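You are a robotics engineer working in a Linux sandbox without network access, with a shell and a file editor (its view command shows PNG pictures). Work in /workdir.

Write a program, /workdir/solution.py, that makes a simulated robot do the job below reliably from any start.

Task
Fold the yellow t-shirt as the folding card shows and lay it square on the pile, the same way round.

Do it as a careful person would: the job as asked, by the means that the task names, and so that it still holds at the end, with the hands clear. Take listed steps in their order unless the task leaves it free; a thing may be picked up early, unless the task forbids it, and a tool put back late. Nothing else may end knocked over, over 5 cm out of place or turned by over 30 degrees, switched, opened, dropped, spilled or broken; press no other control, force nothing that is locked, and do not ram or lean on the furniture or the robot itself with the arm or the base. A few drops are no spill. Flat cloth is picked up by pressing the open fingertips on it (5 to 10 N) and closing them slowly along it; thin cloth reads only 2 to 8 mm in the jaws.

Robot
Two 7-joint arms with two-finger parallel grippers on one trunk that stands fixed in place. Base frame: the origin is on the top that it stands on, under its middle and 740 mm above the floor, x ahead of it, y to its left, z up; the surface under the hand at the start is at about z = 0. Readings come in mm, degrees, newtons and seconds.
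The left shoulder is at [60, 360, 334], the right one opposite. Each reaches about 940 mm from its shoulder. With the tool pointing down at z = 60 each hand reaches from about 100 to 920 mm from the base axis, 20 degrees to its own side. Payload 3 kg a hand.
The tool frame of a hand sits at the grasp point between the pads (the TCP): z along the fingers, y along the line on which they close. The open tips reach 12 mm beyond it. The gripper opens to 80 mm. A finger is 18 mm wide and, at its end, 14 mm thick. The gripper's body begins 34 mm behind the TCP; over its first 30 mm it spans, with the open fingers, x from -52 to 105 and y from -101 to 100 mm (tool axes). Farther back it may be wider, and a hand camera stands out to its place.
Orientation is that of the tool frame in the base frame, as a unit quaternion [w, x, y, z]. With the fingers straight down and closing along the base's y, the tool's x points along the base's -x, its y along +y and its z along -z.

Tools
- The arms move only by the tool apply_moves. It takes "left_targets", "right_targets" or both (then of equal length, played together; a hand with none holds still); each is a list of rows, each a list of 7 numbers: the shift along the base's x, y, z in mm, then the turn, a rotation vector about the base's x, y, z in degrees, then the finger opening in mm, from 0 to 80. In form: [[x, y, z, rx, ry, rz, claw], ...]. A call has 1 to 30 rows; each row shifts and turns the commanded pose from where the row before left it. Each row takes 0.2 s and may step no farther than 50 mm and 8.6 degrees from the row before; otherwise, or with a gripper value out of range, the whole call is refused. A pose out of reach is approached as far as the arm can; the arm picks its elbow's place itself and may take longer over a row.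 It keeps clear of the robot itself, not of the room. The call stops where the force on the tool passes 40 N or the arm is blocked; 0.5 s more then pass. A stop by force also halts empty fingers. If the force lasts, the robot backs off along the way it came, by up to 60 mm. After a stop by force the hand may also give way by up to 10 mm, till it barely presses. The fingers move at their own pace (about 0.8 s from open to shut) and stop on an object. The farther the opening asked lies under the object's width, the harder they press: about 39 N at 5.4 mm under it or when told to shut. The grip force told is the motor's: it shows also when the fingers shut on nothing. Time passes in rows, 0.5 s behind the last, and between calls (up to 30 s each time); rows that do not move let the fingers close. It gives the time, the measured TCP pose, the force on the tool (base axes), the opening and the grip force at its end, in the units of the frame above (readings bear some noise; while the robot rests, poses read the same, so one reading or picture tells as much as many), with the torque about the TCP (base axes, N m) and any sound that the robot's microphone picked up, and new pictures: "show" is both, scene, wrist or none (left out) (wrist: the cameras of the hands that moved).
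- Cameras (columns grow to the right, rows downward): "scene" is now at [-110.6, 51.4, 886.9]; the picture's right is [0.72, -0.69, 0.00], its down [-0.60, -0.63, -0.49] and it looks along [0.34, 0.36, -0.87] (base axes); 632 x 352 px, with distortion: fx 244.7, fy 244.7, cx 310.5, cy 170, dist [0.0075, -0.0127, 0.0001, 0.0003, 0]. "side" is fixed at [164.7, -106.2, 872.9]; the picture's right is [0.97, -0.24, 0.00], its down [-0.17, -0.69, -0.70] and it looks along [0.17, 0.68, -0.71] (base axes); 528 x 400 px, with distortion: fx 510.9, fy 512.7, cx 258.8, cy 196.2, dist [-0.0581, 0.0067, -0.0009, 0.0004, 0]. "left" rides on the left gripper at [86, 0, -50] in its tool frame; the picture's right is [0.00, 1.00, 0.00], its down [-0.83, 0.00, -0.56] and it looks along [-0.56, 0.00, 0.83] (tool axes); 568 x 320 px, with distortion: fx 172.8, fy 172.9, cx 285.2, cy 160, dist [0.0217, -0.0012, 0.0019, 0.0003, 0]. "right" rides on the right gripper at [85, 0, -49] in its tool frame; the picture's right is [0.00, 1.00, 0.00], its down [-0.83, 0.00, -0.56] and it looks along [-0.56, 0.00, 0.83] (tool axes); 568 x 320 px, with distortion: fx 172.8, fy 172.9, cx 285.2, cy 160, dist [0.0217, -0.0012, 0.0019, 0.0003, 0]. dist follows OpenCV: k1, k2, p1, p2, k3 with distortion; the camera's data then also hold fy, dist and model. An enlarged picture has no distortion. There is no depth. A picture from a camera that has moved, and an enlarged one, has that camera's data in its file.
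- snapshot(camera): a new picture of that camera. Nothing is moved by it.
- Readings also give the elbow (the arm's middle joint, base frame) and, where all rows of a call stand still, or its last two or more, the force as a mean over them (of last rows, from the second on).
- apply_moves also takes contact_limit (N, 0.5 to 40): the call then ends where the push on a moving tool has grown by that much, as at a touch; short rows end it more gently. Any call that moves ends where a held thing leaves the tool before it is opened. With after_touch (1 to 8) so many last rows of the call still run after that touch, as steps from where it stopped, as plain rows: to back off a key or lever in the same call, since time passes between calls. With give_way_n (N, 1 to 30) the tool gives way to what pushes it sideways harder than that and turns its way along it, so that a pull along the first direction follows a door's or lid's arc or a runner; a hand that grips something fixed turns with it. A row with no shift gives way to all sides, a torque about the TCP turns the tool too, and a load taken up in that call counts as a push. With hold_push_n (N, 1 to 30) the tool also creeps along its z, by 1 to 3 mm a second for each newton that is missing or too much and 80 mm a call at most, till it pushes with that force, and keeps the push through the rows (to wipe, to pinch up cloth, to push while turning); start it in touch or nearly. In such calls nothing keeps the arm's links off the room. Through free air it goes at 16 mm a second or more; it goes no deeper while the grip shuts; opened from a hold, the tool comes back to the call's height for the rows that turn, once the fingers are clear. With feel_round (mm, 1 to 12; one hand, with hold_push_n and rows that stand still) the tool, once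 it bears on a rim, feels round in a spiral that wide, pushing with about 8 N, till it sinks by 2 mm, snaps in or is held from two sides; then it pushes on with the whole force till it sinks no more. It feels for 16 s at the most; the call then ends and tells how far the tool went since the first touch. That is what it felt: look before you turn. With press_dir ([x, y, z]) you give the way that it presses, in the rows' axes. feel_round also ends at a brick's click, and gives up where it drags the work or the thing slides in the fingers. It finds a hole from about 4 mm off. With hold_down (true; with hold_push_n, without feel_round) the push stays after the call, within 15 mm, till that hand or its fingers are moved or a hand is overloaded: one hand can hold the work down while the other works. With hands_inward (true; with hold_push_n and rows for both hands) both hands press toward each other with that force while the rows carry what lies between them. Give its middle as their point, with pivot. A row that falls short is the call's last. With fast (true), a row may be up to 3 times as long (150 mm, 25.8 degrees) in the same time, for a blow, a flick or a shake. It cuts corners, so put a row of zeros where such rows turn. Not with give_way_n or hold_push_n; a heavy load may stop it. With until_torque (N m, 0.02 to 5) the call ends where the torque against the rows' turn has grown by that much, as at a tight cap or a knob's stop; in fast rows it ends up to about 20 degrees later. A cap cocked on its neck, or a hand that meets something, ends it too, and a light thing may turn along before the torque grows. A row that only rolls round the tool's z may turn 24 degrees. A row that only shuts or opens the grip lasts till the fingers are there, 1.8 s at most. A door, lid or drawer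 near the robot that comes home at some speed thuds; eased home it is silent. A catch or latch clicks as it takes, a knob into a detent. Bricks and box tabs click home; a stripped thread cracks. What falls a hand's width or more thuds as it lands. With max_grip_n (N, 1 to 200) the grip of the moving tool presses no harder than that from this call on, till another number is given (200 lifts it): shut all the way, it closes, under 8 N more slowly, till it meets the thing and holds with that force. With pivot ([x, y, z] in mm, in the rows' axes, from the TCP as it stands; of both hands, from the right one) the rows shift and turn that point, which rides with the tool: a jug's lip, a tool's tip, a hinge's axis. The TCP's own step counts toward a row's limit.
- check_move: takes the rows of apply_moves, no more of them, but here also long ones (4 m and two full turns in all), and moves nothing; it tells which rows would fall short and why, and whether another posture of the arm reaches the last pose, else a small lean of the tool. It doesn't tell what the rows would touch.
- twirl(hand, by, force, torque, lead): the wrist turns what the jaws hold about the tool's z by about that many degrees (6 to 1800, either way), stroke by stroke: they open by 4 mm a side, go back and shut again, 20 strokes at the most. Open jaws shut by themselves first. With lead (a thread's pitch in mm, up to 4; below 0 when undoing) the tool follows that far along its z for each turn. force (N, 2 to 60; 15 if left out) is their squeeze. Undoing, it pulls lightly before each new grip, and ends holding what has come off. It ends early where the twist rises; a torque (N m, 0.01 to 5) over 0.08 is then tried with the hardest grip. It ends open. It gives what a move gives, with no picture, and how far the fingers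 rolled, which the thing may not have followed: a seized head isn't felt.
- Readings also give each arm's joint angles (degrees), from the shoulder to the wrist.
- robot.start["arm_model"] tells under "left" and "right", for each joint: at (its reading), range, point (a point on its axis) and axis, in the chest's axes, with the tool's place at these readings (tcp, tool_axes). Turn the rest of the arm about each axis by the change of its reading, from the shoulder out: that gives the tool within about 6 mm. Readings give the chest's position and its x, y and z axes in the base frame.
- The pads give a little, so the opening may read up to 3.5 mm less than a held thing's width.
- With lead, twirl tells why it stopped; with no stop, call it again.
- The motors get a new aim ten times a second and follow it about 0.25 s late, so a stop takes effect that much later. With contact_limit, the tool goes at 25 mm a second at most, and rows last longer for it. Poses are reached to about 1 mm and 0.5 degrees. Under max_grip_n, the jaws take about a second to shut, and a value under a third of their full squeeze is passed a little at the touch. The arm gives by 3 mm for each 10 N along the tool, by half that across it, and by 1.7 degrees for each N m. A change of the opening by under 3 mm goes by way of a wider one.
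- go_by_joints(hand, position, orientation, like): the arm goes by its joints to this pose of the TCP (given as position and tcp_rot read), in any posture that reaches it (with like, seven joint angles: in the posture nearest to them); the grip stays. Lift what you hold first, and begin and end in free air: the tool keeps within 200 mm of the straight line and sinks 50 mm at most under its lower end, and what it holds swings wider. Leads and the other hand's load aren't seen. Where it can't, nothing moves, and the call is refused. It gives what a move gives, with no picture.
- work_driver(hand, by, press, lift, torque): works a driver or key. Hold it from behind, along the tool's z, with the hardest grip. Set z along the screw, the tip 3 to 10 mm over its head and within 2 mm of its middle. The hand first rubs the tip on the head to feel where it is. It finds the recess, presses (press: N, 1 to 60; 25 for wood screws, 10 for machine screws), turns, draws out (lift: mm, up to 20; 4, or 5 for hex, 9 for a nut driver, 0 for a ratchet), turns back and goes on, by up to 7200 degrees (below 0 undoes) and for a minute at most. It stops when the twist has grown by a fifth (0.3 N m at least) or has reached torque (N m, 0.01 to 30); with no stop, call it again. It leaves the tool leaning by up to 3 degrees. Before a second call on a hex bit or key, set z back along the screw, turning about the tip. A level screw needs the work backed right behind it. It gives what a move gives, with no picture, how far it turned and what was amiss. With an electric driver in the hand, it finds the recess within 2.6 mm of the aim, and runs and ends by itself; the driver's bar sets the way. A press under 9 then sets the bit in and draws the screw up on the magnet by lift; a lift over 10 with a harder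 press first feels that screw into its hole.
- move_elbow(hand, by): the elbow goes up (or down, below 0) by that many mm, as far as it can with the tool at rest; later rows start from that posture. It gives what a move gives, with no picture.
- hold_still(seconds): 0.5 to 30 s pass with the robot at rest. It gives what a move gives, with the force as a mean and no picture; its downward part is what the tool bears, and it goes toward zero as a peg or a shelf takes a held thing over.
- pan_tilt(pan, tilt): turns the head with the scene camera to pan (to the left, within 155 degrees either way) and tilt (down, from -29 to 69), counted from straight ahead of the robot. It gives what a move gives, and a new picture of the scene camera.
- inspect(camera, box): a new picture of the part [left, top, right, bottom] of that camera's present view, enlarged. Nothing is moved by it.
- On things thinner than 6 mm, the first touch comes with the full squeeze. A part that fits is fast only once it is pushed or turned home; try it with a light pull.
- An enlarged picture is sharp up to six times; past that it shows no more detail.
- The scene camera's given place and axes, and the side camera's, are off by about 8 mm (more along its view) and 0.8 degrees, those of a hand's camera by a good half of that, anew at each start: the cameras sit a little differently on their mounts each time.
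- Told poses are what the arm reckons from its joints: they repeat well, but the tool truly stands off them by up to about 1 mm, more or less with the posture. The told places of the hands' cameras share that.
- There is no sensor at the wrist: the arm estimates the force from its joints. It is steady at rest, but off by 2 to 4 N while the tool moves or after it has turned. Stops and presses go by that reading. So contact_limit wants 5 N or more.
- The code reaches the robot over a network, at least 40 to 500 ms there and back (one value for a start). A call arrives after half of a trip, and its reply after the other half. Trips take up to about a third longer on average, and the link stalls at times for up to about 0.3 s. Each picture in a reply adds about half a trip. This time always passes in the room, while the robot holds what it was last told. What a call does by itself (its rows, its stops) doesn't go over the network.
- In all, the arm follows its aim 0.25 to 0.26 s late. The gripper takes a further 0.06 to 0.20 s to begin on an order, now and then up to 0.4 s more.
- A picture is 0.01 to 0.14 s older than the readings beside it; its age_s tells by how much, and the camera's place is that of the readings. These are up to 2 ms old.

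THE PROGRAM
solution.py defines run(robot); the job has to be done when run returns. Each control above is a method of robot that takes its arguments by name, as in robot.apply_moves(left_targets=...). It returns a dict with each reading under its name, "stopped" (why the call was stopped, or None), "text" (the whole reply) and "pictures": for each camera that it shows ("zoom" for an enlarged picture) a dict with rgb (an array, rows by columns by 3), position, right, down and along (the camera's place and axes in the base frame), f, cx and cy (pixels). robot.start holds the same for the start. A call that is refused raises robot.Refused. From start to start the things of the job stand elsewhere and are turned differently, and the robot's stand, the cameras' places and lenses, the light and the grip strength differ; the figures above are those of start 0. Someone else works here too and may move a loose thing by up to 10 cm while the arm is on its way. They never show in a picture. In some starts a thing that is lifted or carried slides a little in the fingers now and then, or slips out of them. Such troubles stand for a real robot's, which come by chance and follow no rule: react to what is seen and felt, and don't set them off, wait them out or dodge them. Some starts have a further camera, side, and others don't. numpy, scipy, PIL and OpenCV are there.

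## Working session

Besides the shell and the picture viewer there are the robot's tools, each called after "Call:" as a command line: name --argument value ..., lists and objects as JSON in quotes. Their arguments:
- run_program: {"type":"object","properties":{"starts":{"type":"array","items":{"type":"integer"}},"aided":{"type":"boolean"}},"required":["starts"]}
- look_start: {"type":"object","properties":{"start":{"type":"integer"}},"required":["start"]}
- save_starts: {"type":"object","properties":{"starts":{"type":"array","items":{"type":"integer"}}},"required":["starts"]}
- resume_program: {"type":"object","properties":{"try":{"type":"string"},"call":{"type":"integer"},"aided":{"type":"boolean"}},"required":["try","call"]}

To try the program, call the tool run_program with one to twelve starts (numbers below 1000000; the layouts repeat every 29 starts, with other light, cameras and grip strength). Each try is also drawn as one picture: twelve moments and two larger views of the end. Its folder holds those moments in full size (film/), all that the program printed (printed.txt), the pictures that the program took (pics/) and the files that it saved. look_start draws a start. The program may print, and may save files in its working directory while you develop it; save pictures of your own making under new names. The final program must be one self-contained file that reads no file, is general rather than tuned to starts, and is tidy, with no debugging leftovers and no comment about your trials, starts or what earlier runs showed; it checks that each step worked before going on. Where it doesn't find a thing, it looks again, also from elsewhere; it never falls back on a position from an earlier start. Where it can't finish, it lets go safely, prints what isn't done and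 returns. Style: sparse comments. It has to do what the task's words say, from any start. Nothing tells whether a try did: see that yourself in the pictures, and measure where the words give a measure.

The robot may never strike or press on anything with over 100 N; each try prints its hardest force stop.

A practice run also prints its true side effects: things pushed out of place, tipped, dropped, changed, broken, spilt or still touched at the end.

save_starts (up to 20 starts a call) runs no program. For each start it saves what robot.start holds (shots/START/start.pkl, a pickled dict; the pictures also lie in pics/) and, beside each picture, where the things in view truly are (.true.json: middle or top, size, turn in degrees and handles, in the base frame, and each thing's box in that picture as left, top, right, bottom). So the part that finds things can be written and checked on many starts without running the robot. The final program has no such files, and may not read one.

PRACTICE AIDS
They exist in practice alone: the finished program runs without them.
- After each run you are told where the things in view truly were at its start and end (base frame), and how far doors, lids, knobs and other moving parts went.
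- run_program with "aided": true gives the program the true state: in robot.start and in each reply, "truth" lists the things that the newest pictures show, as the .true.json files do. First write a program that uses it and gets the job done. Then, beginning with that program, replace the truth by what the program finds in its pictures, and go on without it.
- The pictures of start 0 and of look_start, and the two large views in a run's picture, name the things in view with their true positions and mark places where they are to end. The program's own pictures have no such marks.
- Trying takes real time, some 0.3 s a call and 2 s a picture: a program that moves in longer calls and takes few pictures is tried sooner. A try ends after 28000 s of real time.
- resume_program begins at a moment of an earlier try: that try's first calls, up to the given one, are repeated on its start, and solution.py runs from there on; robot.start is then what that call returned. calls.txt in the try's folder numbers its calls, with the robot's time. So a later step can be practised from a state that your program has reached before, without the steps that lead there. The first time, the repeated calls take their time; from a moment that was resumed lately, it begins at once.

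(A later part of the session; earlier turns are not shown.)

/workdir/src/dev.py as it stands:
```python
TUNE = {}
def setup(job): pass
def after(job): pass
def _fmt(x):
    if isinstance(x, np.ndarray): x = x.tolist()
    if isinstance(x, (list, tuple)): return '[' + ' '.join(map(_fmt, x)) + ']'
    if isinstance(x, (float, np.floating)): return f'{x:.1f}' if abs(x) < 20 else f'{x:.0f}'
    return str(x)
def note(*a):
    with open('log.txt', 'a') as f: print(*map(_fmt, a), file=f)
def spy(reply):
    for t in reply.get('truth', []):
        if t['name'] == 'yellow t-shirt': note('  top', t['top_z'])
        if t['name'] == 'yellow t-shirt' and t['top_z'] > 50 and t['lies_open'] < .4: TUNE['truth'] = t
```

```bash
cd /workdir; ls; cat mk.sh; wc -l src/*.py; cat src/a_geom.py src/b_plan.py
```

```text
dv.py
e1.py
e10.py
e11.py
e12.py
e13.py
e14.py
e15.py
e16.py
e17.py
e18.py
e2.py
e3.py
e4.py
e5.py
e6.py
e7.py
e8.py
e9.py
ed.py
ids.py
k1.py
k2.py
kin.py
l2.sh
l3.sh
lay.py
lg.sh
lib0.py
lib1.py
lib2.py
lib3.py
lib4.py
lib5.py
m2.py
mk.sh
mkids.py
mock.py
o1.py
o2.py
o3.py
o4.py
off.py
p1.py
pics
runs
sh.py
shots
solution.py
src
st.py
start0
summ.py
t1.py
t2.py
ve.py
vs.py
vv.py
vz.py
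x1.py
cat src/a_geom.py src/b_plan.py src/c_arms.py src/d_see.py src/e_job.py src/dev.py $@ > solution.py
  147 src/a_geom.py
  120 src/b_plan.py
  100 src/c_arms.py
  122 src/d_see.py
   14 src/dev.py
  171 src/e_job.py
  674 total
"""Fold the yellow t-shirt as on the card and lay it on the pile. Units: mm, degrees, newtons."""
import cv2
import numpy as np
from scipy.ndimage import gaussian_filter, map_coordinates
from scipy.optimize import least_squares
from scipy.spatial.transform import Rotation

LEFT, RIGHT = HANDS = ('left', 'right')
SIDE = {LEFT: 1, RIGHT: -1}
SHOULDER = {h: np.array([60.0, 360.0 * SIDE[h], 334.0]) for h in HANDS}


class Trouble(Exception):
    """A step did not work."""


# ---------------------------------------------------------------- geometry

def heading(angle):
    return np.array([np.cos(np.radians(angle)), np.sin(np.radians(angle))])


def bearing(v):
    return np.degrees(np.arctan2(v[1], v[0]))


def unit(v):
    return v / np.linalg.norm(v)


def nearest(angle, near, period):
    return angle + period * np.round((near - angle) / period)


def turn(vector):
    return Rotation.from_rotvec(vector, degrees=True).as_matrix()


class Frame:
    """Axes on the table: u from the hem to the collar, v to its left (side 1) or right (side -1)."""

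    def __init__(self, origin, angle, side=1):
        self.origin, self.angle, self.side = np.array(origin, float), angle, side
        self.u, self.v = heading(angle), side * heading(angle + 90)

    def at(self, u, v):
        return self.origin + u * self.u + v * self.v

    def local(self, points):
        return (points - self.origin) @ self.u, (points - self.origin) @ self.v

    def moved(self, u, v, by=0.0):
        return Frame(self.at(u, v), self.angle + by, self.side)


def pose(xy, z, yaw, lean=(0, 0)):
    """Tool pose with the fingers down; they point towards `lean` by as many degrees as it is long."""
    return np.array([xy[0], xy[1], z], float), turn([lean[1], -lean[0], 0]) @ turn([0, 0, yaw]) @ np.diag([-1.0, 1, -1])


def yaw_of(axes):
    return bearing(axes[:, 1]) - 90


def eased(hand, xy, z, yaw, lean=(0, 0), about=None):
    """The same, leaning just enough to keep the wrist within reach and clear of both shoulders.

    A pinch that closes along `about` leans as little as it can, and only so that both fingers stay level."""
    out, other = unit(xy - SHOULDER[hand][:2]), SHOULDER[hand] * [1, -1, 1]
    way = out if about is None else heading(nearest(bearing(about) + 90, bearing(out), 180))
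    lean = np.array(lean, float)
    for _ in range(25):
        place, axes = pose(xy, z, yaw, lean)
        reach = place - 207 * axes[:, 2] - SHOULDER[hand]
        wrist = np.linalg.norm(reach + 88 * unit(np.cross(np.cross([0, 0, 1], reach), axes[:, 2])))
        if not (232 if about is None else 208) <= wrist <= 708:
            lean += 2 * way * np.sign(wrist - 470)
        elif about is None and np.linalg.norm(reach + SHOULDER[hand] - other) < 255:
            lean += 2 * unit(other[:2] - xy)
        else:
            break
    return place, axes


def steps(start, legs, length, angle=8.0):
    """Cuts the legs ({hand: pose}) into rows that the hands play together."""
    rows, now = {h: [] for h in start}, dict(start)
    for leg in legs:
        moves = {h: np.r_[leg[h][0] - now[h][0],
                          Rotation.from_matrix(leg[h][1] @ now[h][1].T).as_rotvec(degrees=True)] for h in rows}
        n = max(int(np.ceil(max(np.linalg.norm(m[:3]) / length, np.linalg.norm(m[3:]) / angle, 1))) for m in moves.values())
        for h in rows:
            rows[h] += [moves[h] / n] * n
        now = leg
    return rows


# ---------------------------------------------------------------- arm model

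LINKS = np.array([[0, 0, 0], [0, 0, 0], [0, 0, 316], [82.5, 0, 0], [-82.5, 0, 384], [0, 0, 0], [-88, 0, 107]])
LOWEST, HIGHEST = np.array([[-164, -99, -164, 6, -164, -33, -209], [164, 99, 164, 174, 164, 179, 119]])


def chain(hand, joints):
    """Tool place, tool axes, joint places and joint axes."""
    place, axes, points, hinges = SHOULDER[hand], np.eye(3), [], []
    for i, angle in enumerate(np.radians(joints)):
        place = place + axes @ LINKS[i]
        sign = 1 if i % 2 else -SIDE[hand]
        c, s = np.cos(angle), sign * np.sin(angle)
        points.append(place)
        hinges.append(axes[:, 1] if i % 2 else sign * axes[:, 2])
        axes = axes @ ([[c, 0, s], [0, 1, 0], [-s, 0, c]] if i % 2 else [[c, -s, 0], [s, c, 0], [0, 0, 1]])
    return place + 100 * axes[:, 2], axes, np.array(points), np.array(hinges)


def follow(hand, joints, goal, rounds=2, free=np.ones(7)):
    """The least change of the joints that reaches the goal, which is how the arm itself moves."""
    for _ in range(rounds):
        place, axes, points, hinges = chain(hand, joints)
        error = np.r_[(goal[0] - place) / 300, Rotation.from_matrix(goal[1] @ axes.T).as_rotvec()]
        jacobian = np.vstack([np.cross(hinges, place - points).T / 300, hinges.T]) * free
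        change = jacobian.T @ np.linalg.solve(jacobian @ jacobian.T + 1e-3 * np.eye(6), error)
        joints = joints + np.degrees(change) / max(1, 2 * np.abs(change).max())
    return joints


def posture(hand, goal, swing=0.0):
    """Joints for a pose, with the third joint at `swing`."""
    azimuth = bearing(goal[0] - SHOULDER[hand])
    roll = nearest((yaw_of(goal[1]) - azimuth) * SIDE[hand], -45, 360)
    guess = np.array([-azimuth * SIDE[hand] - swing, 0, swing, 120, 0, 60, roll])
    return follow(hand, guess, goal, 14, np.array([1, 1, 0, 1, 1, 1, 1]))


def best_swing(hand, legs, widest):
    """The swing that keeps the elbow off the trunk and inside `widest`, and the joints off their ends."""
    def cost(swing):
        goal, joints, worst = legs[0][hand], posture(hand, legs[0][hand], swing), 0.0
        for row in [np.zeros(6)] + steps(legs[0], legs[1:], 60, 20)[hand]:
            goal = goal[0] + row[:3], turn(row[3:]) @ goal[1]
            joints = follow(hand, joints, goal)
            elbow = chain(hand, joints)[2][3]
            worst = max(worst, elbow[1] - widest, 200 - np.linalg.norm(elbow[:2] - [-100, 0]),
                        12 * (3 - min((joints - LOWEST).min(), (HIGHEST - joints).min())))
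        return worst + abs(swing) / 5
    return min(range(-60, 61, 15), key=cost)


# ---------------------------------------------------------------- plans

class Pinch:
    """A place to pinch: `edge` lies on the rim of the cloth and `out` points away from the cloth there."""

    def __init__(self, hand, edge, out, yaw, depth=34, spare=4, height=17, lean=0):
        self.hand, self.edge, self.out, self.depth, self.height = hand, edge, out, depth, height
        self.gap, self.lean, self.yaw = depth + spare, -lean * out, nearest(bearing(out) - 90, yaw, 180)

    @property
    def spot(self):
        return self.edge - self.depth * self.out

    def above(self, z, aside):
        xy = self.spot + self.out * self.gap / 2 + [0, aside * SIDE[self.hand]]
        return eased(self.hand, xy, z, self.yaw, self.lean)

    def down(self, inward=0.0):
        xy = self.spot + self.out * self.gap / 2 * (1 - inward)
        return eased(self.hand, xy, self.height, self.yaw, self.lean, about=self.out)


def approach(pinches):
    legs = [{p.hand: p.above(z, aside) for p in pinches} for z, aside in ((200, 40 * (len(pinches) - 1)), (65, 0))]
    return legs + [{p.hand: p.down(inward) for p in pinches} for inward in (0, 1)]


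def flip_legs(shirt, lane, hem, sleeve):
    """Lifts one side of the shirt, lays the shirt down on its other face along `lane` and tucks that side back in."""
    (u0, u1), (v0, v1) = shirt.local(np.array([hem.spot, sleeve.spot]))
    span, rise = np.hypot(u1 - u0, v1 - v0) - 1, v1 - v0
    short = 214 - v1

    def leg(frame, places, lean=0):
        return {p.hand: eased(p.hand, frame.at(u, v), z, p.yaw + frame.angle - shirt.angle, lean * frame.v)
                for p, (u, v, z) in zip((hem, sleeve), places)}

    def hanging(share, v, z, lean, tilt):
        frame = Frame(shirt.at(200, 0) * (1 - share) + lane.at(200, 0) * share,
                      shirt.angle + share * (lane.angle - shirt.angle), shirt.side).moved(-200, 0)
        drop = rise * (1 - tilt)
        return leg(frame, [(u1 - np.sqrt(span ** 2 - drop ** 2), v, z - drop), (u1, v, z)], lean)

    def tucking(va, za, vb, zb):
        length = min(u1 - u0, np.sqrt(span ** 2 - (va - vb) ** 2 - (za - zb) ** 2))
        return leg(lane.moved(u1, -105, 5 * lane.side), [(u0 - u1, va, za), (u0 - u1 + length, vb, zb)])

    return [hanging(.1, 160, 115, 0, .35), hanging(.45, 135, 260, 10, .7), hanging(.85, 195, 375, 25, .7),
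            hanging(1, 270, 425, 30, .55), hanging(1, 220, 410, 30, .4), hanging(1, 80, 335 - short, 23, .4),
            hanging(1, -105, 175 - short, 11, .4), tucking(0, 57, 0, 165 - short),
            tucking(35, 50, 60 - short / 2, 105 - short / 2), tucking(81, 26, 131 - short, 32)]


def fold_legs(pinches, goals, heights, leans):
    """Carries each pinch in a low arch to its goal, with the fingers trailing."""
    legs = []
    for s in (.1, .25, .4, .5, .6, .75, .88, 1):
        legs.append({})
        for p, goal, height, lean in zip(pinches, goals, heights, leans):
            way = goal - p.spot
            z = 18 + (height - 18) * s + .7 * np.linalg.norm(way) * min(s, 1 - s)
            legs[-1][p.hand] = eased(p.hand, p.spot + s * way, z, p.yaw, -unit(way) * lean * np.clip((s - .15) / .6, 0, 1))
    return legs


def halving_legs(strip, pinches, top=215, end=105, trail=30, low=0):
    """Lifts the collar end, which draws the hem after it, and lays it back over the hem."""
    start = np.mean([strip.local(p.spot)[0] for p in pinches])
    arch = [(start, 60, 0), (start, top, 0), (start - 50, top, .25), (290, 150, .7), (200, 97, 1), (end, 62, 1)]
    if low:  # dbg
        arch = [(start - 15, 50, 0), (start - 60, 95, .2), (start - 130, top, .5), ((start + end) / 2 - 50, top, .8), (end + 60, 85, 1), (end, 62, 1)]  # dbg
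    return [{p.hand: eased(p.hand, p.spot + (u - start) * strip.u, z, p.yaw, trail * lean * strip.u) for p in pinches}
            for u, z, lean in arch]


def flipping_lane(shirt):
    """Where the shirt is turned over: about where it lies, but within the reach of both arms."""
    x, y = shirt.at(230, 0)
    if y > 370:
        return Frame([x - 18, y + 10], 87, shirt.side).moved(-225, 0)
    if shirt.side > 0:
        return Frame([x + 28, y - 20], 3, shirt.side).moved(-225, 0)
    levels = [0, 100, 200, 300]
    middle = [x + np.interp(y, levels, [28, 28, 35, 46]), y + np.interp(y, levels, [10, -10, -20, -45])]
    return Frame(middle, 2, shirt.side).moved(-225, 0)


def pulling_way(pile):
    """The direction in which the bundle is drawn on to the pile: from the front right, but clear of the left arm's base."""
    for angle in np.arange(np.clip(pile.angle + 140, 0, np.interp(pile.origin[0], [270, 420], [132, 112])), 90, -2):
        if np.linalg.norm(pile.origin + 85 * heading(angle) - SHOULDER[LEFT][:2]) > 225 or pile.origin[1] > SHOULDER[LEFT][1]:
            return heading(angle)
    return heading(90)


def rim_along(frame, size, way):
    """Distance from the middle of a box to its rim in that direction."""
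    return np.min(size / 2 / np.maximum(np.abs([way @ frame.u, way @ frame.v]), 1e-6))


def leading_pinch(bundle, size, angle):
    """Pinch through all layers at the rim that leads, `angle` from the collar's direction."""
    way = heading(bundle.angle + angle)
    corner = np.clip((angle - 115) / 25, 0, 1)
    out = heading(bundle.angle + 90 + corner * (angle - 90))
    depth = 40 + 10 * corner
    spot = bundle.origin + way * (rim_along(bundle, size, way) - depth / (way @ out))
    return Pinch(LEFT, spot + depth * out, out, bundle.angle, depth, spare=8, height=22, lean=4)


def drawing_legs(bundle, pile, size, pinch, extra=10):
    """Draws the bundle over the edge of the pile, with its leading part lifted."""
    goal = pile.at(*bundle.local(pinch.spot))
    way = unit(goal - pile.origin)
    goal, yaw = goal + extra * way + np.interp(way @ pile.u, [-.75, -.3], [13, 3]) * heading(bearing(way) - 80), pinch.yaw + nearest(pile.angle - bundle.angle, 0, 360)
    rim = pile.origin - way * rim_along(pile, size, way)
    stations = [(pinch.spot + 10 * way, 70), (rim + 10 * way, 130), (goal - 115 * way, 145), (goal - 40 * way, 110), (goal, 72)]
    return [{LEFT: eased(LEFT, xy, z, yaw if i else pinch.yaw)} for i, (xy, z) in enumerate(stations)]
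```

```bash
cd /workdir; cat src/c_arms.py src/e_job.py src/dev.py
```

```text
# ---------------------------------------------------------------- moving

class Arms:
    def __init__(self, robot):
        self.robot, self.now = robot, robot.start
        self.gap = dict.fromkeys(HANDS, 80.0)
        self.widest = 375.0

    def pose(self, hand):
        return np.array(self.now[hand + '_position'], float), Rotation.from_quat(np.roll(self.now[hand + '_tcp_rot'], -1)).as_matrix()

    def holds(self, hand):
        return self.now[hand + '_finger_gap'] > 1.3

    def play(self, rows, **options):
        for first in range(0, len(next(iter(rows.values()))), 30):
            targets = {h + '_targets': [[float(x) for x in row] for row in r[first:first + 30]] for h, r in rows.items()}
            self.now = self.robot.apply_moves(**targets, **options)
            if self.now['stopped'] or 'short by' in self.now['text']:
                note('!!', [l[:230] for l in self.now['text'].split('\n') if 'short' in l or 'stopped' in l], *[(self.now[h + '_position'], self.now[h + '_joint angles']) for h in rows])  # dbg
                raise Trouble(self.now['stopped'] or 'a pose is out of reach')

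    def move(self, legs, length=45.0, **options):
        rows = steps({h: self.pose(h) for h in legs[0]}, legs, length)
        self.play({h: [[*row, self.gap[h]] for row in rows[h]] for h in rows}, **options)

    def grip(self, hands, gap, rows=2, **options):
        self.gap.update(dict.fromkeys(hands, gap))
        self.play({h: [[0] * 6 + [gap]] * rows for h in hands}, **options)

    def shift(self, hands, by, length=45.0):
        self.move([{h: (self.pose(h)[0] + by, self.pose(h)[1]) for h in hands}], length)

    def rise(self, hands, z=200, away=(0, 0)):
        """Up and upright, moving `away` and a little apart once the fingers are clear."""
        legs = [{}, {}]
        for h in hands:
            place, axes = self.pose(h)
            if place[2] < z - 10:
                aside = np.add(away, [0, 35 * SIDE[h] * (len(hands) - 1)])
                for leg, share, height in zip(legs, (.3, 1), (max(place[2], .6 * z), z)):
                    leg[h] = eased(h, place[:2] + share * aside, height, yaw_of(axes))
        if legs[0]:
            self.move(legs)

    def travel(self, hand, legs):
        """Goes to the first of the legs, in a posture that suits them all."""
        goal = legs[0][hand]
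        place, axes = legs[-1][hand]
        clear = eased(hand, place[:2], max(place[2], 200), yaw_of(axes))
        swing = best_swing(hand, [{hand: leg[hand]} for leg in legs] + [{hand: clear}] * (len(legs) > 1), self.widest)
        try:
            self.now = self.robot.go_by_joints(hand=hand, position=goal[0].tolist(), like=posture(hand, goal, swing).tolist(),
                                               orientation=np.roll(Rotation.from_matrix(goal[1]).as_quat(), 1).tolist())
        except self.robot.Refused as e:
            note('!! refused', hand, e, goal[0], self.now[hand + '_joint angles'])  # dbg
            self.move([{hand: goal}])
        if self.now['stopped']:
            note('!! travel', hand, self.now['stopped'], goal[0], self.now[hand + '_joint angles'])  # dbg
            raise Trouble(self.now['stopped'])

    def park_right(self):
        place = pose([400, -430], 400, 0)
        if np.linalg.norm(self.pose(RIGHT)[0] - place[0]) > 30:
            self.travel(RIGHT, [{RIGHT: place}])

    def look(self, xy, yaw=0):
        """A picture from straight above the place."""
        self.rise(HANDS)
        self.park_right()
        if self.gap[LEFT] < 60:
            self.grip([LEFT], 80)
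        xy = np.array([np.clip(xy[0], 245, 480), xy[1]])
        self.travel(LEFT, [{LEFT: eased(LEFT, xy + 57 * heading(yaw), 400, yaw, -25 * heading(yaw))}])
        height, width = self.robot.start['pictures'][LEFT]['rgb'].shape[:2]
        box = [int(share * size) for share, size in zip((.27, .08, .73, .78), (width, height) * 2)]
        reply = self.robot.inspect(camera=LEFT, box=box)
        spy(reply)  # dbg
        return reply['pictures']['zoom']

    def pinch(self, pinches, push=9):
        """Presses the open fingertips on the cloth and shuts them along it, the inner one staying where it is."""
        hands = [p.hand for p in pinches]
        for _ in range(3):
            self.gap.update({p.hand: p.gap for p in pinches})
            self.move(approach(pinches)[1:3])
            self.play({p.hand: [[0] * 6 + [p.gap]] * 4 for p in pinches}, hold_push_n=push)
            z0 = [self.now[h + '_position'][2] for h in hands]  # dbg
            self.gap.update(dict.fromkeys(hands, 0))
            self.play({p.hand: [[*(-p.out * p.gap / 6), 0, 0, 0, 0, p.gap * left / 3] for left in (2, 1, 0)] + [[0] * 7] * 2
                       for p in pinches}, hold_push_n=push)
            note(' shut', z0, [self.now[h + '_finger_gap'] for h in hands])  # dbg
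            if all(self.holds(h) for h in hands):
                return
            self.play({p.hand: [[*(p.out * p.gap / 4), 0, 0, 0, 0, p.gap * part] for part in (.5, 1)] for p in pinches})
            for p in pinches:
                p.depth, p.gap = p.depth + 2, p.gap + 6
        raise Trouble('the fingers get no hold of the cloth')


# ---------------------------------------------------------------- the job

class Job:
    def __init__(self, robot):
        self.robot, self.arms = robot, Arms(robot)
        self.cloth = self.pile = self.size = self.picture = None
        self.error = np.zeros(6)

    def find(self, colour, z, area, guess):
        """Looks down at the guess, then further afield, and once more from right above what it finds."""
        for place in [guess] + [np.array([400.0, y]) for y in (0, 300, 550, -200) if y < self.arms.widest + 200]:
            for _ in range(3):
                self.picture = self.arms.look(place)
                found = patch(self.picture, self.error, colour, z)
                if found.area < area / 4:
                    break
                if np.linalg.norm(found.middle - place) < 60 and found.area > area:
                    return found
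                place = found.middle
        raise Trouble('the shirt is not to be seen' if colour is yellow else 'the pile is not to be seen')

    def see_shirt(self, guess, z):
        self.cloth = self.find(yellow, z, 15e3, guess)
        return self.cloth

    def see_pile(self, guess):
        self.pile, self.size = pile_frame(self.find(red, 35, 25e3, guess))
        self.arms.widest = max(375, self.pile.origin[1] + 60)
        note('pile', self.pile.origin, self.pile.angle, self.size)  # dbg

    def survey(self):
        def glimpse(colour, z, otherwise):
            best = max((patch(p, np.zeros(6), colour, z, 4) for p in self.robot.start['pictures'].values()), key=lambda p: p.area)
            return best.middle if best.area > 8e3 else otherwise
        self.arms.rise(HANDS, 370)
        middle = self.see_shirt(glimpse(yellow, 2, np.array([430.0, 100])), 3).middle
        first = self.picture
        self.error = mount_error([first, self.arms.look(middle + [20, -40], -180), self.arms.look(middle + [-40, 140])])
        self.cloth = patch(first, self.error, yellow, 3)
        self.see_pile(glimpse(red, 35, middle + [-130, 350]))

    def take(self, pinches, legs, push=9):
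        for p in sorted(pinches, key=lambda p: p.hand):
            self.arms.travel(p.hand, approach(pinches) + legs)
        self.arms.pinch(pinches, push)

    def let_go(self, hands, gap, way):
        self.arms.grip(hands, gap)
        self.arms.shift(hands, way, 25)

    def flip(self):
        shirt = spread_frame(self.cloth)
        (_, length), (_, span) = self.cloth.bounds(shirt)
        lane = flipping_lane(shirt)
        near, far = HANDS[::shirt.side]
        up = np.interp(np.linalg.norm(shirt.at(18, 150) - SHOULDER[near][:2]), [265, 285], [30, 18]) if abs(lane.angle) < 45 else 25
        side, = self.cloth.rim(shirt, [up + 10])[1]
        top, = self.cloth.rim(shirt, [.79 * span], across=False)[1]
        note('spread', shirt.origin, shirt.angle, length, span, side, top, self.cloth.area)  # dbg
        hem = Pinch(near, shirt.at(up, side), shirt.v, -180 * SIDE[near])
        sleeve = Pinch(far, shirt.at(top, .79 * span), unit(shirt.u + .85 * shirt.v), 0)
        legs = flip_legs(shirt, lane, hem, sleeve)
        self.take([hem, sleeve], legs)
        self.arms.move(legs[:4], 35)
        self.arms.move(legs[4:], 25)
        self.let_go(HANDS, 50, [*(5 * lane.v), 70])
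        self.arms.rise(HANDS, away=(30, 0))
        self.see_shirt(lane.at(225, 0), 4)
        return lane

    def fold_side(self, lane):
        cloth = self.cloth
        frame = cloth.aligned(lane, .09, .82, (1, 0))
        start, end = cloth.bounds(frame)[0]
        frame = frame.moved(start, np.median(cloth.rim(frame, start + np.arange(40, 380, 20))[0]))
        u, v = frame.local(cloth.points)
        side, = cloth.rim(frame, [25])[1]
        tip = np.percentile(v[u > 270], 99.8)
        note('half', frame.origin, frame.angle, end - start, cloth.rim(frame, [25, 120, 220])[1], u[(u > 270) & (v > tip - 10)].mean(), tip, 'collar', np.mean(np.percentile(v[u > u.max() - 14], [0, 100])))  # dbg
        near, far = HANDS[::frame.side]
        pinches = [Pinch(near, frame.at(np.percentile(u[np.abs(v - side + 20) < 20], .3) + 18, side), frame.v, frame.angle + 180, 32),
                   Pinch(far, frame.at(u[(u > 270) & (v > tip - 10)].mean(), tip), frame.v, frame.angle, 36)]
        creases = self.size[1] + np.array(TUNE.get('crease', [0, 8]))
        goals = [p.spot - 2 * (frame.local(p.spot)[1] - crease) * frame.v for p, crease in zip(pinches, creases)]
        legs = fold_legs(pinches, goals, (45, 55), (30, 40))
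        self.take(pinches, legs)
        self.arms.move(legs, 25)
        self.let_go(HANDS, 70, [*(-20 * frame.v), 50])
        self.arms.rise(HANDS, away=(30, 0))
        self.see_shirt(frame.at(225, 90), 10)
        return frame.angle

    def slide(self, start, goal, spots):
        """Turns and shifts the shirt on the table, with open fingertips pressed on it at `spots` ({hand: u})."""
        by, hands = 1.025 * nearest(goal.angle - start.angle, 0, 360), list(spots)
        azimuth = bearing((start.origin + goal.origin) / 2 - SHOULDER[LEFT][:2])
        yaw = nearest(start.angle, azimuth - 45 - by / 2, 90) if len(hands) == 1 else start.angle

        def leg(s, z):
            frame = Frame(start.origin + s * (goal.origin - start.origin), start.angle + s * by)
            return {h: pose(frame.at(u, 0), z, yaw + s * by) for h, u in spots.items()}
        legs = [leg(0, z) for z in (200, 70, 24)] + [leg(s, 24) for s in np.linspace(0, 1, 7)[1:]]
        for hand in hands:
            self.arms.travel(hand, legs)
            self.arms.gap[hand] = 80
        self.arms.move(legs[1:3])
        self.arms.grip(hands, 80, 4, hold_push_n=9)
        rows = steps(legs[2], legs[3:], 14)
        self.arms.play({h: [[*row, 80] for row in rows[h]] for h in hands}, hold_push_n=9)
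        self.arms.shift(hands, [0, 0, 50])

    def halve(self, angle):
        strip, size = box_frame(self.cloth, angle)
        note('strip', strip.origin, strip.angle, size, np.diff(self.cloth.rim(strip, [-200, -100, 0, 100, 170]), axis=0))  # dbg
        strip = strip.moved(-size[0] / 2, 0)
        if abs(strip.angle) < 35:
            aside = size[1] / 2 - 18
            tops = self.cloth.rim(strip, [aside, -aside], across=False)[1]
            pinches = [Pinch(h, strip.at(top, aside * SIDE[h]), strip.u, strip.angle - 90 * SIDE[h], 36, 8) for h, top in zip(HANDS, tops)]
        else:
            top, = self.cloth.rim(strip, [0], across=False)[1]
            pinches = [Pinch(LEFT, strip.at(top, 0), strip.u, strip.angle - 90, TUNE.get('one', 50), 8)]
        hands, legs = [p.hand for p in pinches], halving_legs(strip, pinches, *TUNE.get('halve', ()))
        self.take(pinches, legs)
        self.arms.move(legs, 22)
        self.let_go(hands, 70, [*(-20 * strip.u), 50])
        self.arms.rise(hands, away=60 * strip.u)
        self.see_shirt(strip.at(235, 0), 18)
        return strip.angle + 180

    def stack(self, angle):
        bundle, size = box_frame(self.cloth, angle)
        note('bundle', bundle.origin, bundle.angle, size, np.diff(self.cloth.bounds(bundle)).T)  # dbg
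        self.see_pile(self.pile.origin)
        pile, way = self.pile, pulling_way(self.pile)
        ready = Frame(pile.origin - way * 2 * rim_along(pile, self.size + 50, way), pile.angle)
        for _ in range(3):
            if abs(nearest(bundle.angle - ready.angle, 0, 360)) < 5 and np.linalg.norm(bundle.origin - ready.origin) < 30:
                break
            self.slide(bundle, ready, {LEFT: 0})
            bundle, size = box_frame(self.see_shirt(ready.origin, 18), ready.angle)
            note('ready', ready.local(bundle.origin), bundle.angle - ready.angle, size, np.diff(self.cloth.bounds(bundle)).T, 'alpha', bearing(way) - pile.angle)  # dbg
        pinch = leading_pinch(bundle, size, bearing(way) - pile.angle)
        legs = drawing_legs(bundle, pile, self.size, pinch)
        self.take([pinch], legs, 13)
        self.arms.move(legs, 18)
        if TUNE.get('spread'):
            place, axes = self.arms.pose(LEFT)
            self.arms.move([{LEFT: (np.r_[place[:2], 62], axes)}], 10)
            self.arms.gap[LEFT] = 50
            self.arms.play({LEFT: [[*(pinch.out * 6), 0, 0, 0, 0, g] for g in (22, 36, 50)] + [[0] * 6 + [50]] * 2})
            self.arms.shift([LEFT], [0, 0, 40], 25)
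        else:
            self.let_go([LEFT], 80, [0, 0, 40])
        self.arms.rise([LEFT], away=(100, -60))
        placed, size = box_frame(self.see_shirt(pile.origin, 58), pile.angle)
        note('placed', pile.local(placed.origin), placed.angle - pile.angle, size, self.cloth.bounds(pile))  # dbg


def run(robot):
    job = Job(robot)
    setup(job)  # dbg
    try:
        job.survey()
        job.stack(job.halve(job.fold_side(job.flip())))
        after(job)  # dbg
    except Trouble as trouble:
        print('Not done:', trouble)
        note('TROUBLE', trouble)  # dbg
TUNE = {}
def setup(job): pass
def after(job): pass
def _fmt(x):
    if isinstance(x, np.ndarray): x = x.tolist()
    if isinstance(x, (list, tuple)): return '[' + ' '.join(map(_fmt, x)) + ']'
    if isinstance(x, (float, np.floating)): return f'{x:.1f}' if abs(x) < 20 else f'{x:.0f}'
    return str(x)
def note(*a):
    with open('log.txt', 'a') as f: print(*map(_fmt, a), file=f)
def spy(reply):
    for t in reply.get('truth', []):
        if t['name'] == 'yellow t-shirt': note('  top', t['top_z'])
        if t['name'] == 'yellow t-shirt' and t['top_z'] > 50 and t['lies_open'] < .4: TUNE['truth'] = t
```

```bash
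cd /workdir; cat src/d_see.py; cat l3.sh; cat ed.py; cat src/x1.py; cat src/p1.py
```

```text
# ---------------------------------------------------------------- seeing

def yellow(rgb):
    r, g, b = np.moveaxis(rgb.astype(float), -1, 0)
    return (r > 1.7 * b + 10) & (g > .55 * r) & (g > 1.45 * b) & (r > 40)


def red(rgb):
    r, g, b = np.moveaxis(rgb.astype(float), -1, 0)
    return (r > 1.7 * g + 5) & (r > 1.3 * b) & (g < 1.45 * b + 5) & (r > 35)


class Camera:
    """The camera that took a picture, corrected by `error`: a shift and a turn in its own axes."""

    def __init__(self, picture, error):
        axes = np.transpose([picture[a] for a in ('right', 'down', 'along')])
        self.place, self.axes = picture['position'] + axes @ error[:3], axes @ turn(error[3:])
        self.f, self.centre = picture['f'], np.array([picture['cx'], picture['cy']])

    def pixels(self, points):
        rays = (points - self.place) @ self.axes
        return self.centre + self.f * rays[..., :2] / np.maximum(rays[..., 2:], 1e-3)

    def points(self, pixels, z):
        rays = np.c_[(pixels - self.centre) / self.f, np.ones(len(pixels))] @ self.axes.T
        return self.place + rays * (z - self.place[2]) / rays[:, 2:]


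def largest(mask):
    """The outline of the largest blob of a mask, and that blob filled."""
    mask = cv2.morphologyEx(cv2.morphologyEx(mask.astype(np.uint8), cv2.MORPH_OPEN, np.ones((3, 3))), cv2.MORPH_CLOSE, np.ones((3, 3)))
    outline = max(cv2.findContours(mask, cv2.RETR_EXTERNAL, cv2.CHAIN_APPROX_NONE)[0], key=cv2.contourArea, default=np.zeros((1, 1, 2), np.int32))
    return outline[:, 0], cv2.drawContours(np.zeros_like(mask), [outline], -1, 1, -1)


def mount_error(pictures):
    """How the camera sits on the hand, from pictures of the spread shirt: its outline must be the same in all."""
    outlines, masks = zip(*[largest(yellow(p['rgb'])) for p in pictures])
    outlines = [o[np.all((o > 3) & (o < np.array(m.shape[::-1]) - 4), axis=1)][::3] for o, m in zip(outlines, masks)]
    inside = gaussian_filter(cv2.distanceTransform(masks[0], cv2.DIST_L2, 5) - cv2.distanceTransform(1 - masks[0], cv2.DIST_L2, 5), 1.5)
    usual = np.array([4, 4, 5, .4, .4, .4])

    def misfit(x):
        points = np.vstack([Camera(p, x * usual).points(o, 3) for p, o in zip(pictures[1:], outlines[1:])])
        return np.r_[map_coordinates(inside, Camera(pictures[0], x * usual).pixels(points).T[::-1], order=1, output=float, mode='nearest') - .6, 2 * x]
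    fit = least_squares(misfit, least_squares(misfit, np.zeros(6), loss='soft_l1').x, loss='cauchy')
    note('mount', fit.x * usual, np.percentile(np.abs(misfit(np.zeros(6))), [50, 90]), np.percentile(np.abs(fit.fun), [50, 90]))  # dbg
    return fit.x * usual if np.median(np.abs(fit.fun)) < 1 and np.abs(fit.x).max() < 5 else np.zeros(6)


def patch(picture, error, colour, z, cell=1.5):
    """The largest patch of that colour, seen on a level plane at height z, as a grid of points."""
    xs, ys = np.meshgrid(np.arange(60, 860, cell), np.arange(-600, 1050, cell), indexing='ij')
    pixels = np.clip(Camera(picture, error).pixels(np.stack([xs, ys, np.full_like(xs, z)], -1)), -9, 9999).astype(np.float32)
    mask = largest(colour(cv2.remap(np.ascontiguousarray(picture['rgb']), pixels, None, cv2.INTER_LINEAR)))[1] > 0
    return Patch(np.stack([xs[mask], ys[mask]], 1), cell)


class Patch:
    def __init__(self, points, cell):
        self.points, self.area = points, len(points) * cell ** 2

    @property
    def middle(self):
        return self.points.mean(0)

    def rim(self, frame, places, across=True):
        """Lowest and highest v at each u of `places`, or lowest and highest u at each v."""
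        along, other = frame.local(self.points)[::1 if across else -1]
        bands = [other[np.abs(along - place) < 5] for place in places]
        if min(map(len, bands)) == 0:
            raise Trouble('the shirt has not the shape that it should have')
        return np.array([np.percentile(band, [.3, 99.7]) for band in bands]).T

    def bounds(self, frame):
        return np.percentile(frame.local(self.points), [.2, 99.8], axis=1).T

    def squared(self, angle, side=1, spread=20):
        """A frame about its middle, turned from `angle` so that the box around the patch is smallest."""
        frames = [Frame(self.middle, angle + by, side) for by in np.arange(-spread, spread + 1)]
        sample = Patch(self.points[::7], 1)
        return min(frames, key=lambda f: np.prod(np.diff(np.percentile(f.local(sample.points), [1.5, 98.5], axis=1), axis=0)))

    def aligned(self, frame, first, last, weights):
        """The frame turned along the side edges (weighted low v, high v), between two shares of the length."""
        for _ in range(2):
            places = np.interp(np.linspace(first, last, 14), [0, 1], self.bounds(frame)[0])
            line = np.dot(weights, self.rim(frame, places))
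            slope = np.median([(line[j] - line[i]) / (places[j] - places[i]) for i in range(14) for j in range(i + 4, 14)])
            frame = frame.moved(0, 0, frame.side * np.degrees(np.arctan(slope)))
        return frame


def spread_frame(cloth):
    """Frame of the spread shirt, from the middle of its hem; v points to the side that the arms can lift best."""
    def hem_length(frame):
        u = frame.local(cloth.points)[0]
        return np.sum(u < np.percentile(u, .05) + 10)
    frame = max((Frame(cloth.middle, angle, 1 if cloth.middle[1] < -50 else -1) for angle in range(-40, 41, 2)), key=hem_length)
    frame = cloth.aligned(frame, .06, .45, (.5, .5))
    start = cloth.bounds(frame)[0, 0]
    return frame.moved(start, cloth.rim(frame, start + np.arange(30, 200, 20)).mean())


def box_frame(cloth, angle):
    """Frame about the middle of a folded shirt, and its length and width."""
    frame = cloth.aligned(cloth.squared(angle), .12, .8, (.5, .5))
    (start, end), _ = cloth.bounds(frame)
    low, high = np.median(cloth.rim(frame, np.linspace(start + 25, end - 45, 9)), axis=1)
    return frame.moved((start + end) / 2, (low + high) / 2), np.array([end - start, high - low])


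def pile_frame(pile):
    """Frame of the top shirt of the pile, with u towards the end where the shoulders slope away from the collar."""
    def filled(frame):
        u = frame.local(pile.points)[0]
        return np.sum(u > u.max() - 20)
    square = pile.squared(0, spread=45)
    return box_frame(pile, min((square.moved(0, 0, by) for by in (0, 90, 180, -90)), key=filled).angle)
for d in $(ls -d runs/$1_start* | sort -V); do echo "== ${d#*start} $(grep -v "${2:-TROUBLE}" $d/log.txt | sed 's/(the readings.*one//; s/the force on the tool passed its limit//' | cut -c1-${3:-200} | tr '\n' '|' | tr -s ' ' | sed 's/\.0\b//g; s/| /|/g')"; done
def sub(f,a,b):
    f=f if '.' in f else 'src/'+[x for x in ('a_geom','b_plan','c_arms','d_see','e_job','dev') if x.startswith(f)][0]+'.py'
    s=open(f).read(); assert a in s,(f,a); open(f,'w').write(s.replace(a,b,1))
def cut(f,a,b,new):
    f=f if '.' in f else 'src/'+[x for x in ('a_geom','b_plan','c_arms','d_see','e_job','dev') if x.startswith(f)][0]+'.py'
    s=open(f).read(); i=s.index(a); j=s.index(b,i+1) if b else len(s); open(f,'w').write(s[:i]+new+s[j:])cat: src/x1.py: No such file or directory
cat: src/p1.py: No such file or directory
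```

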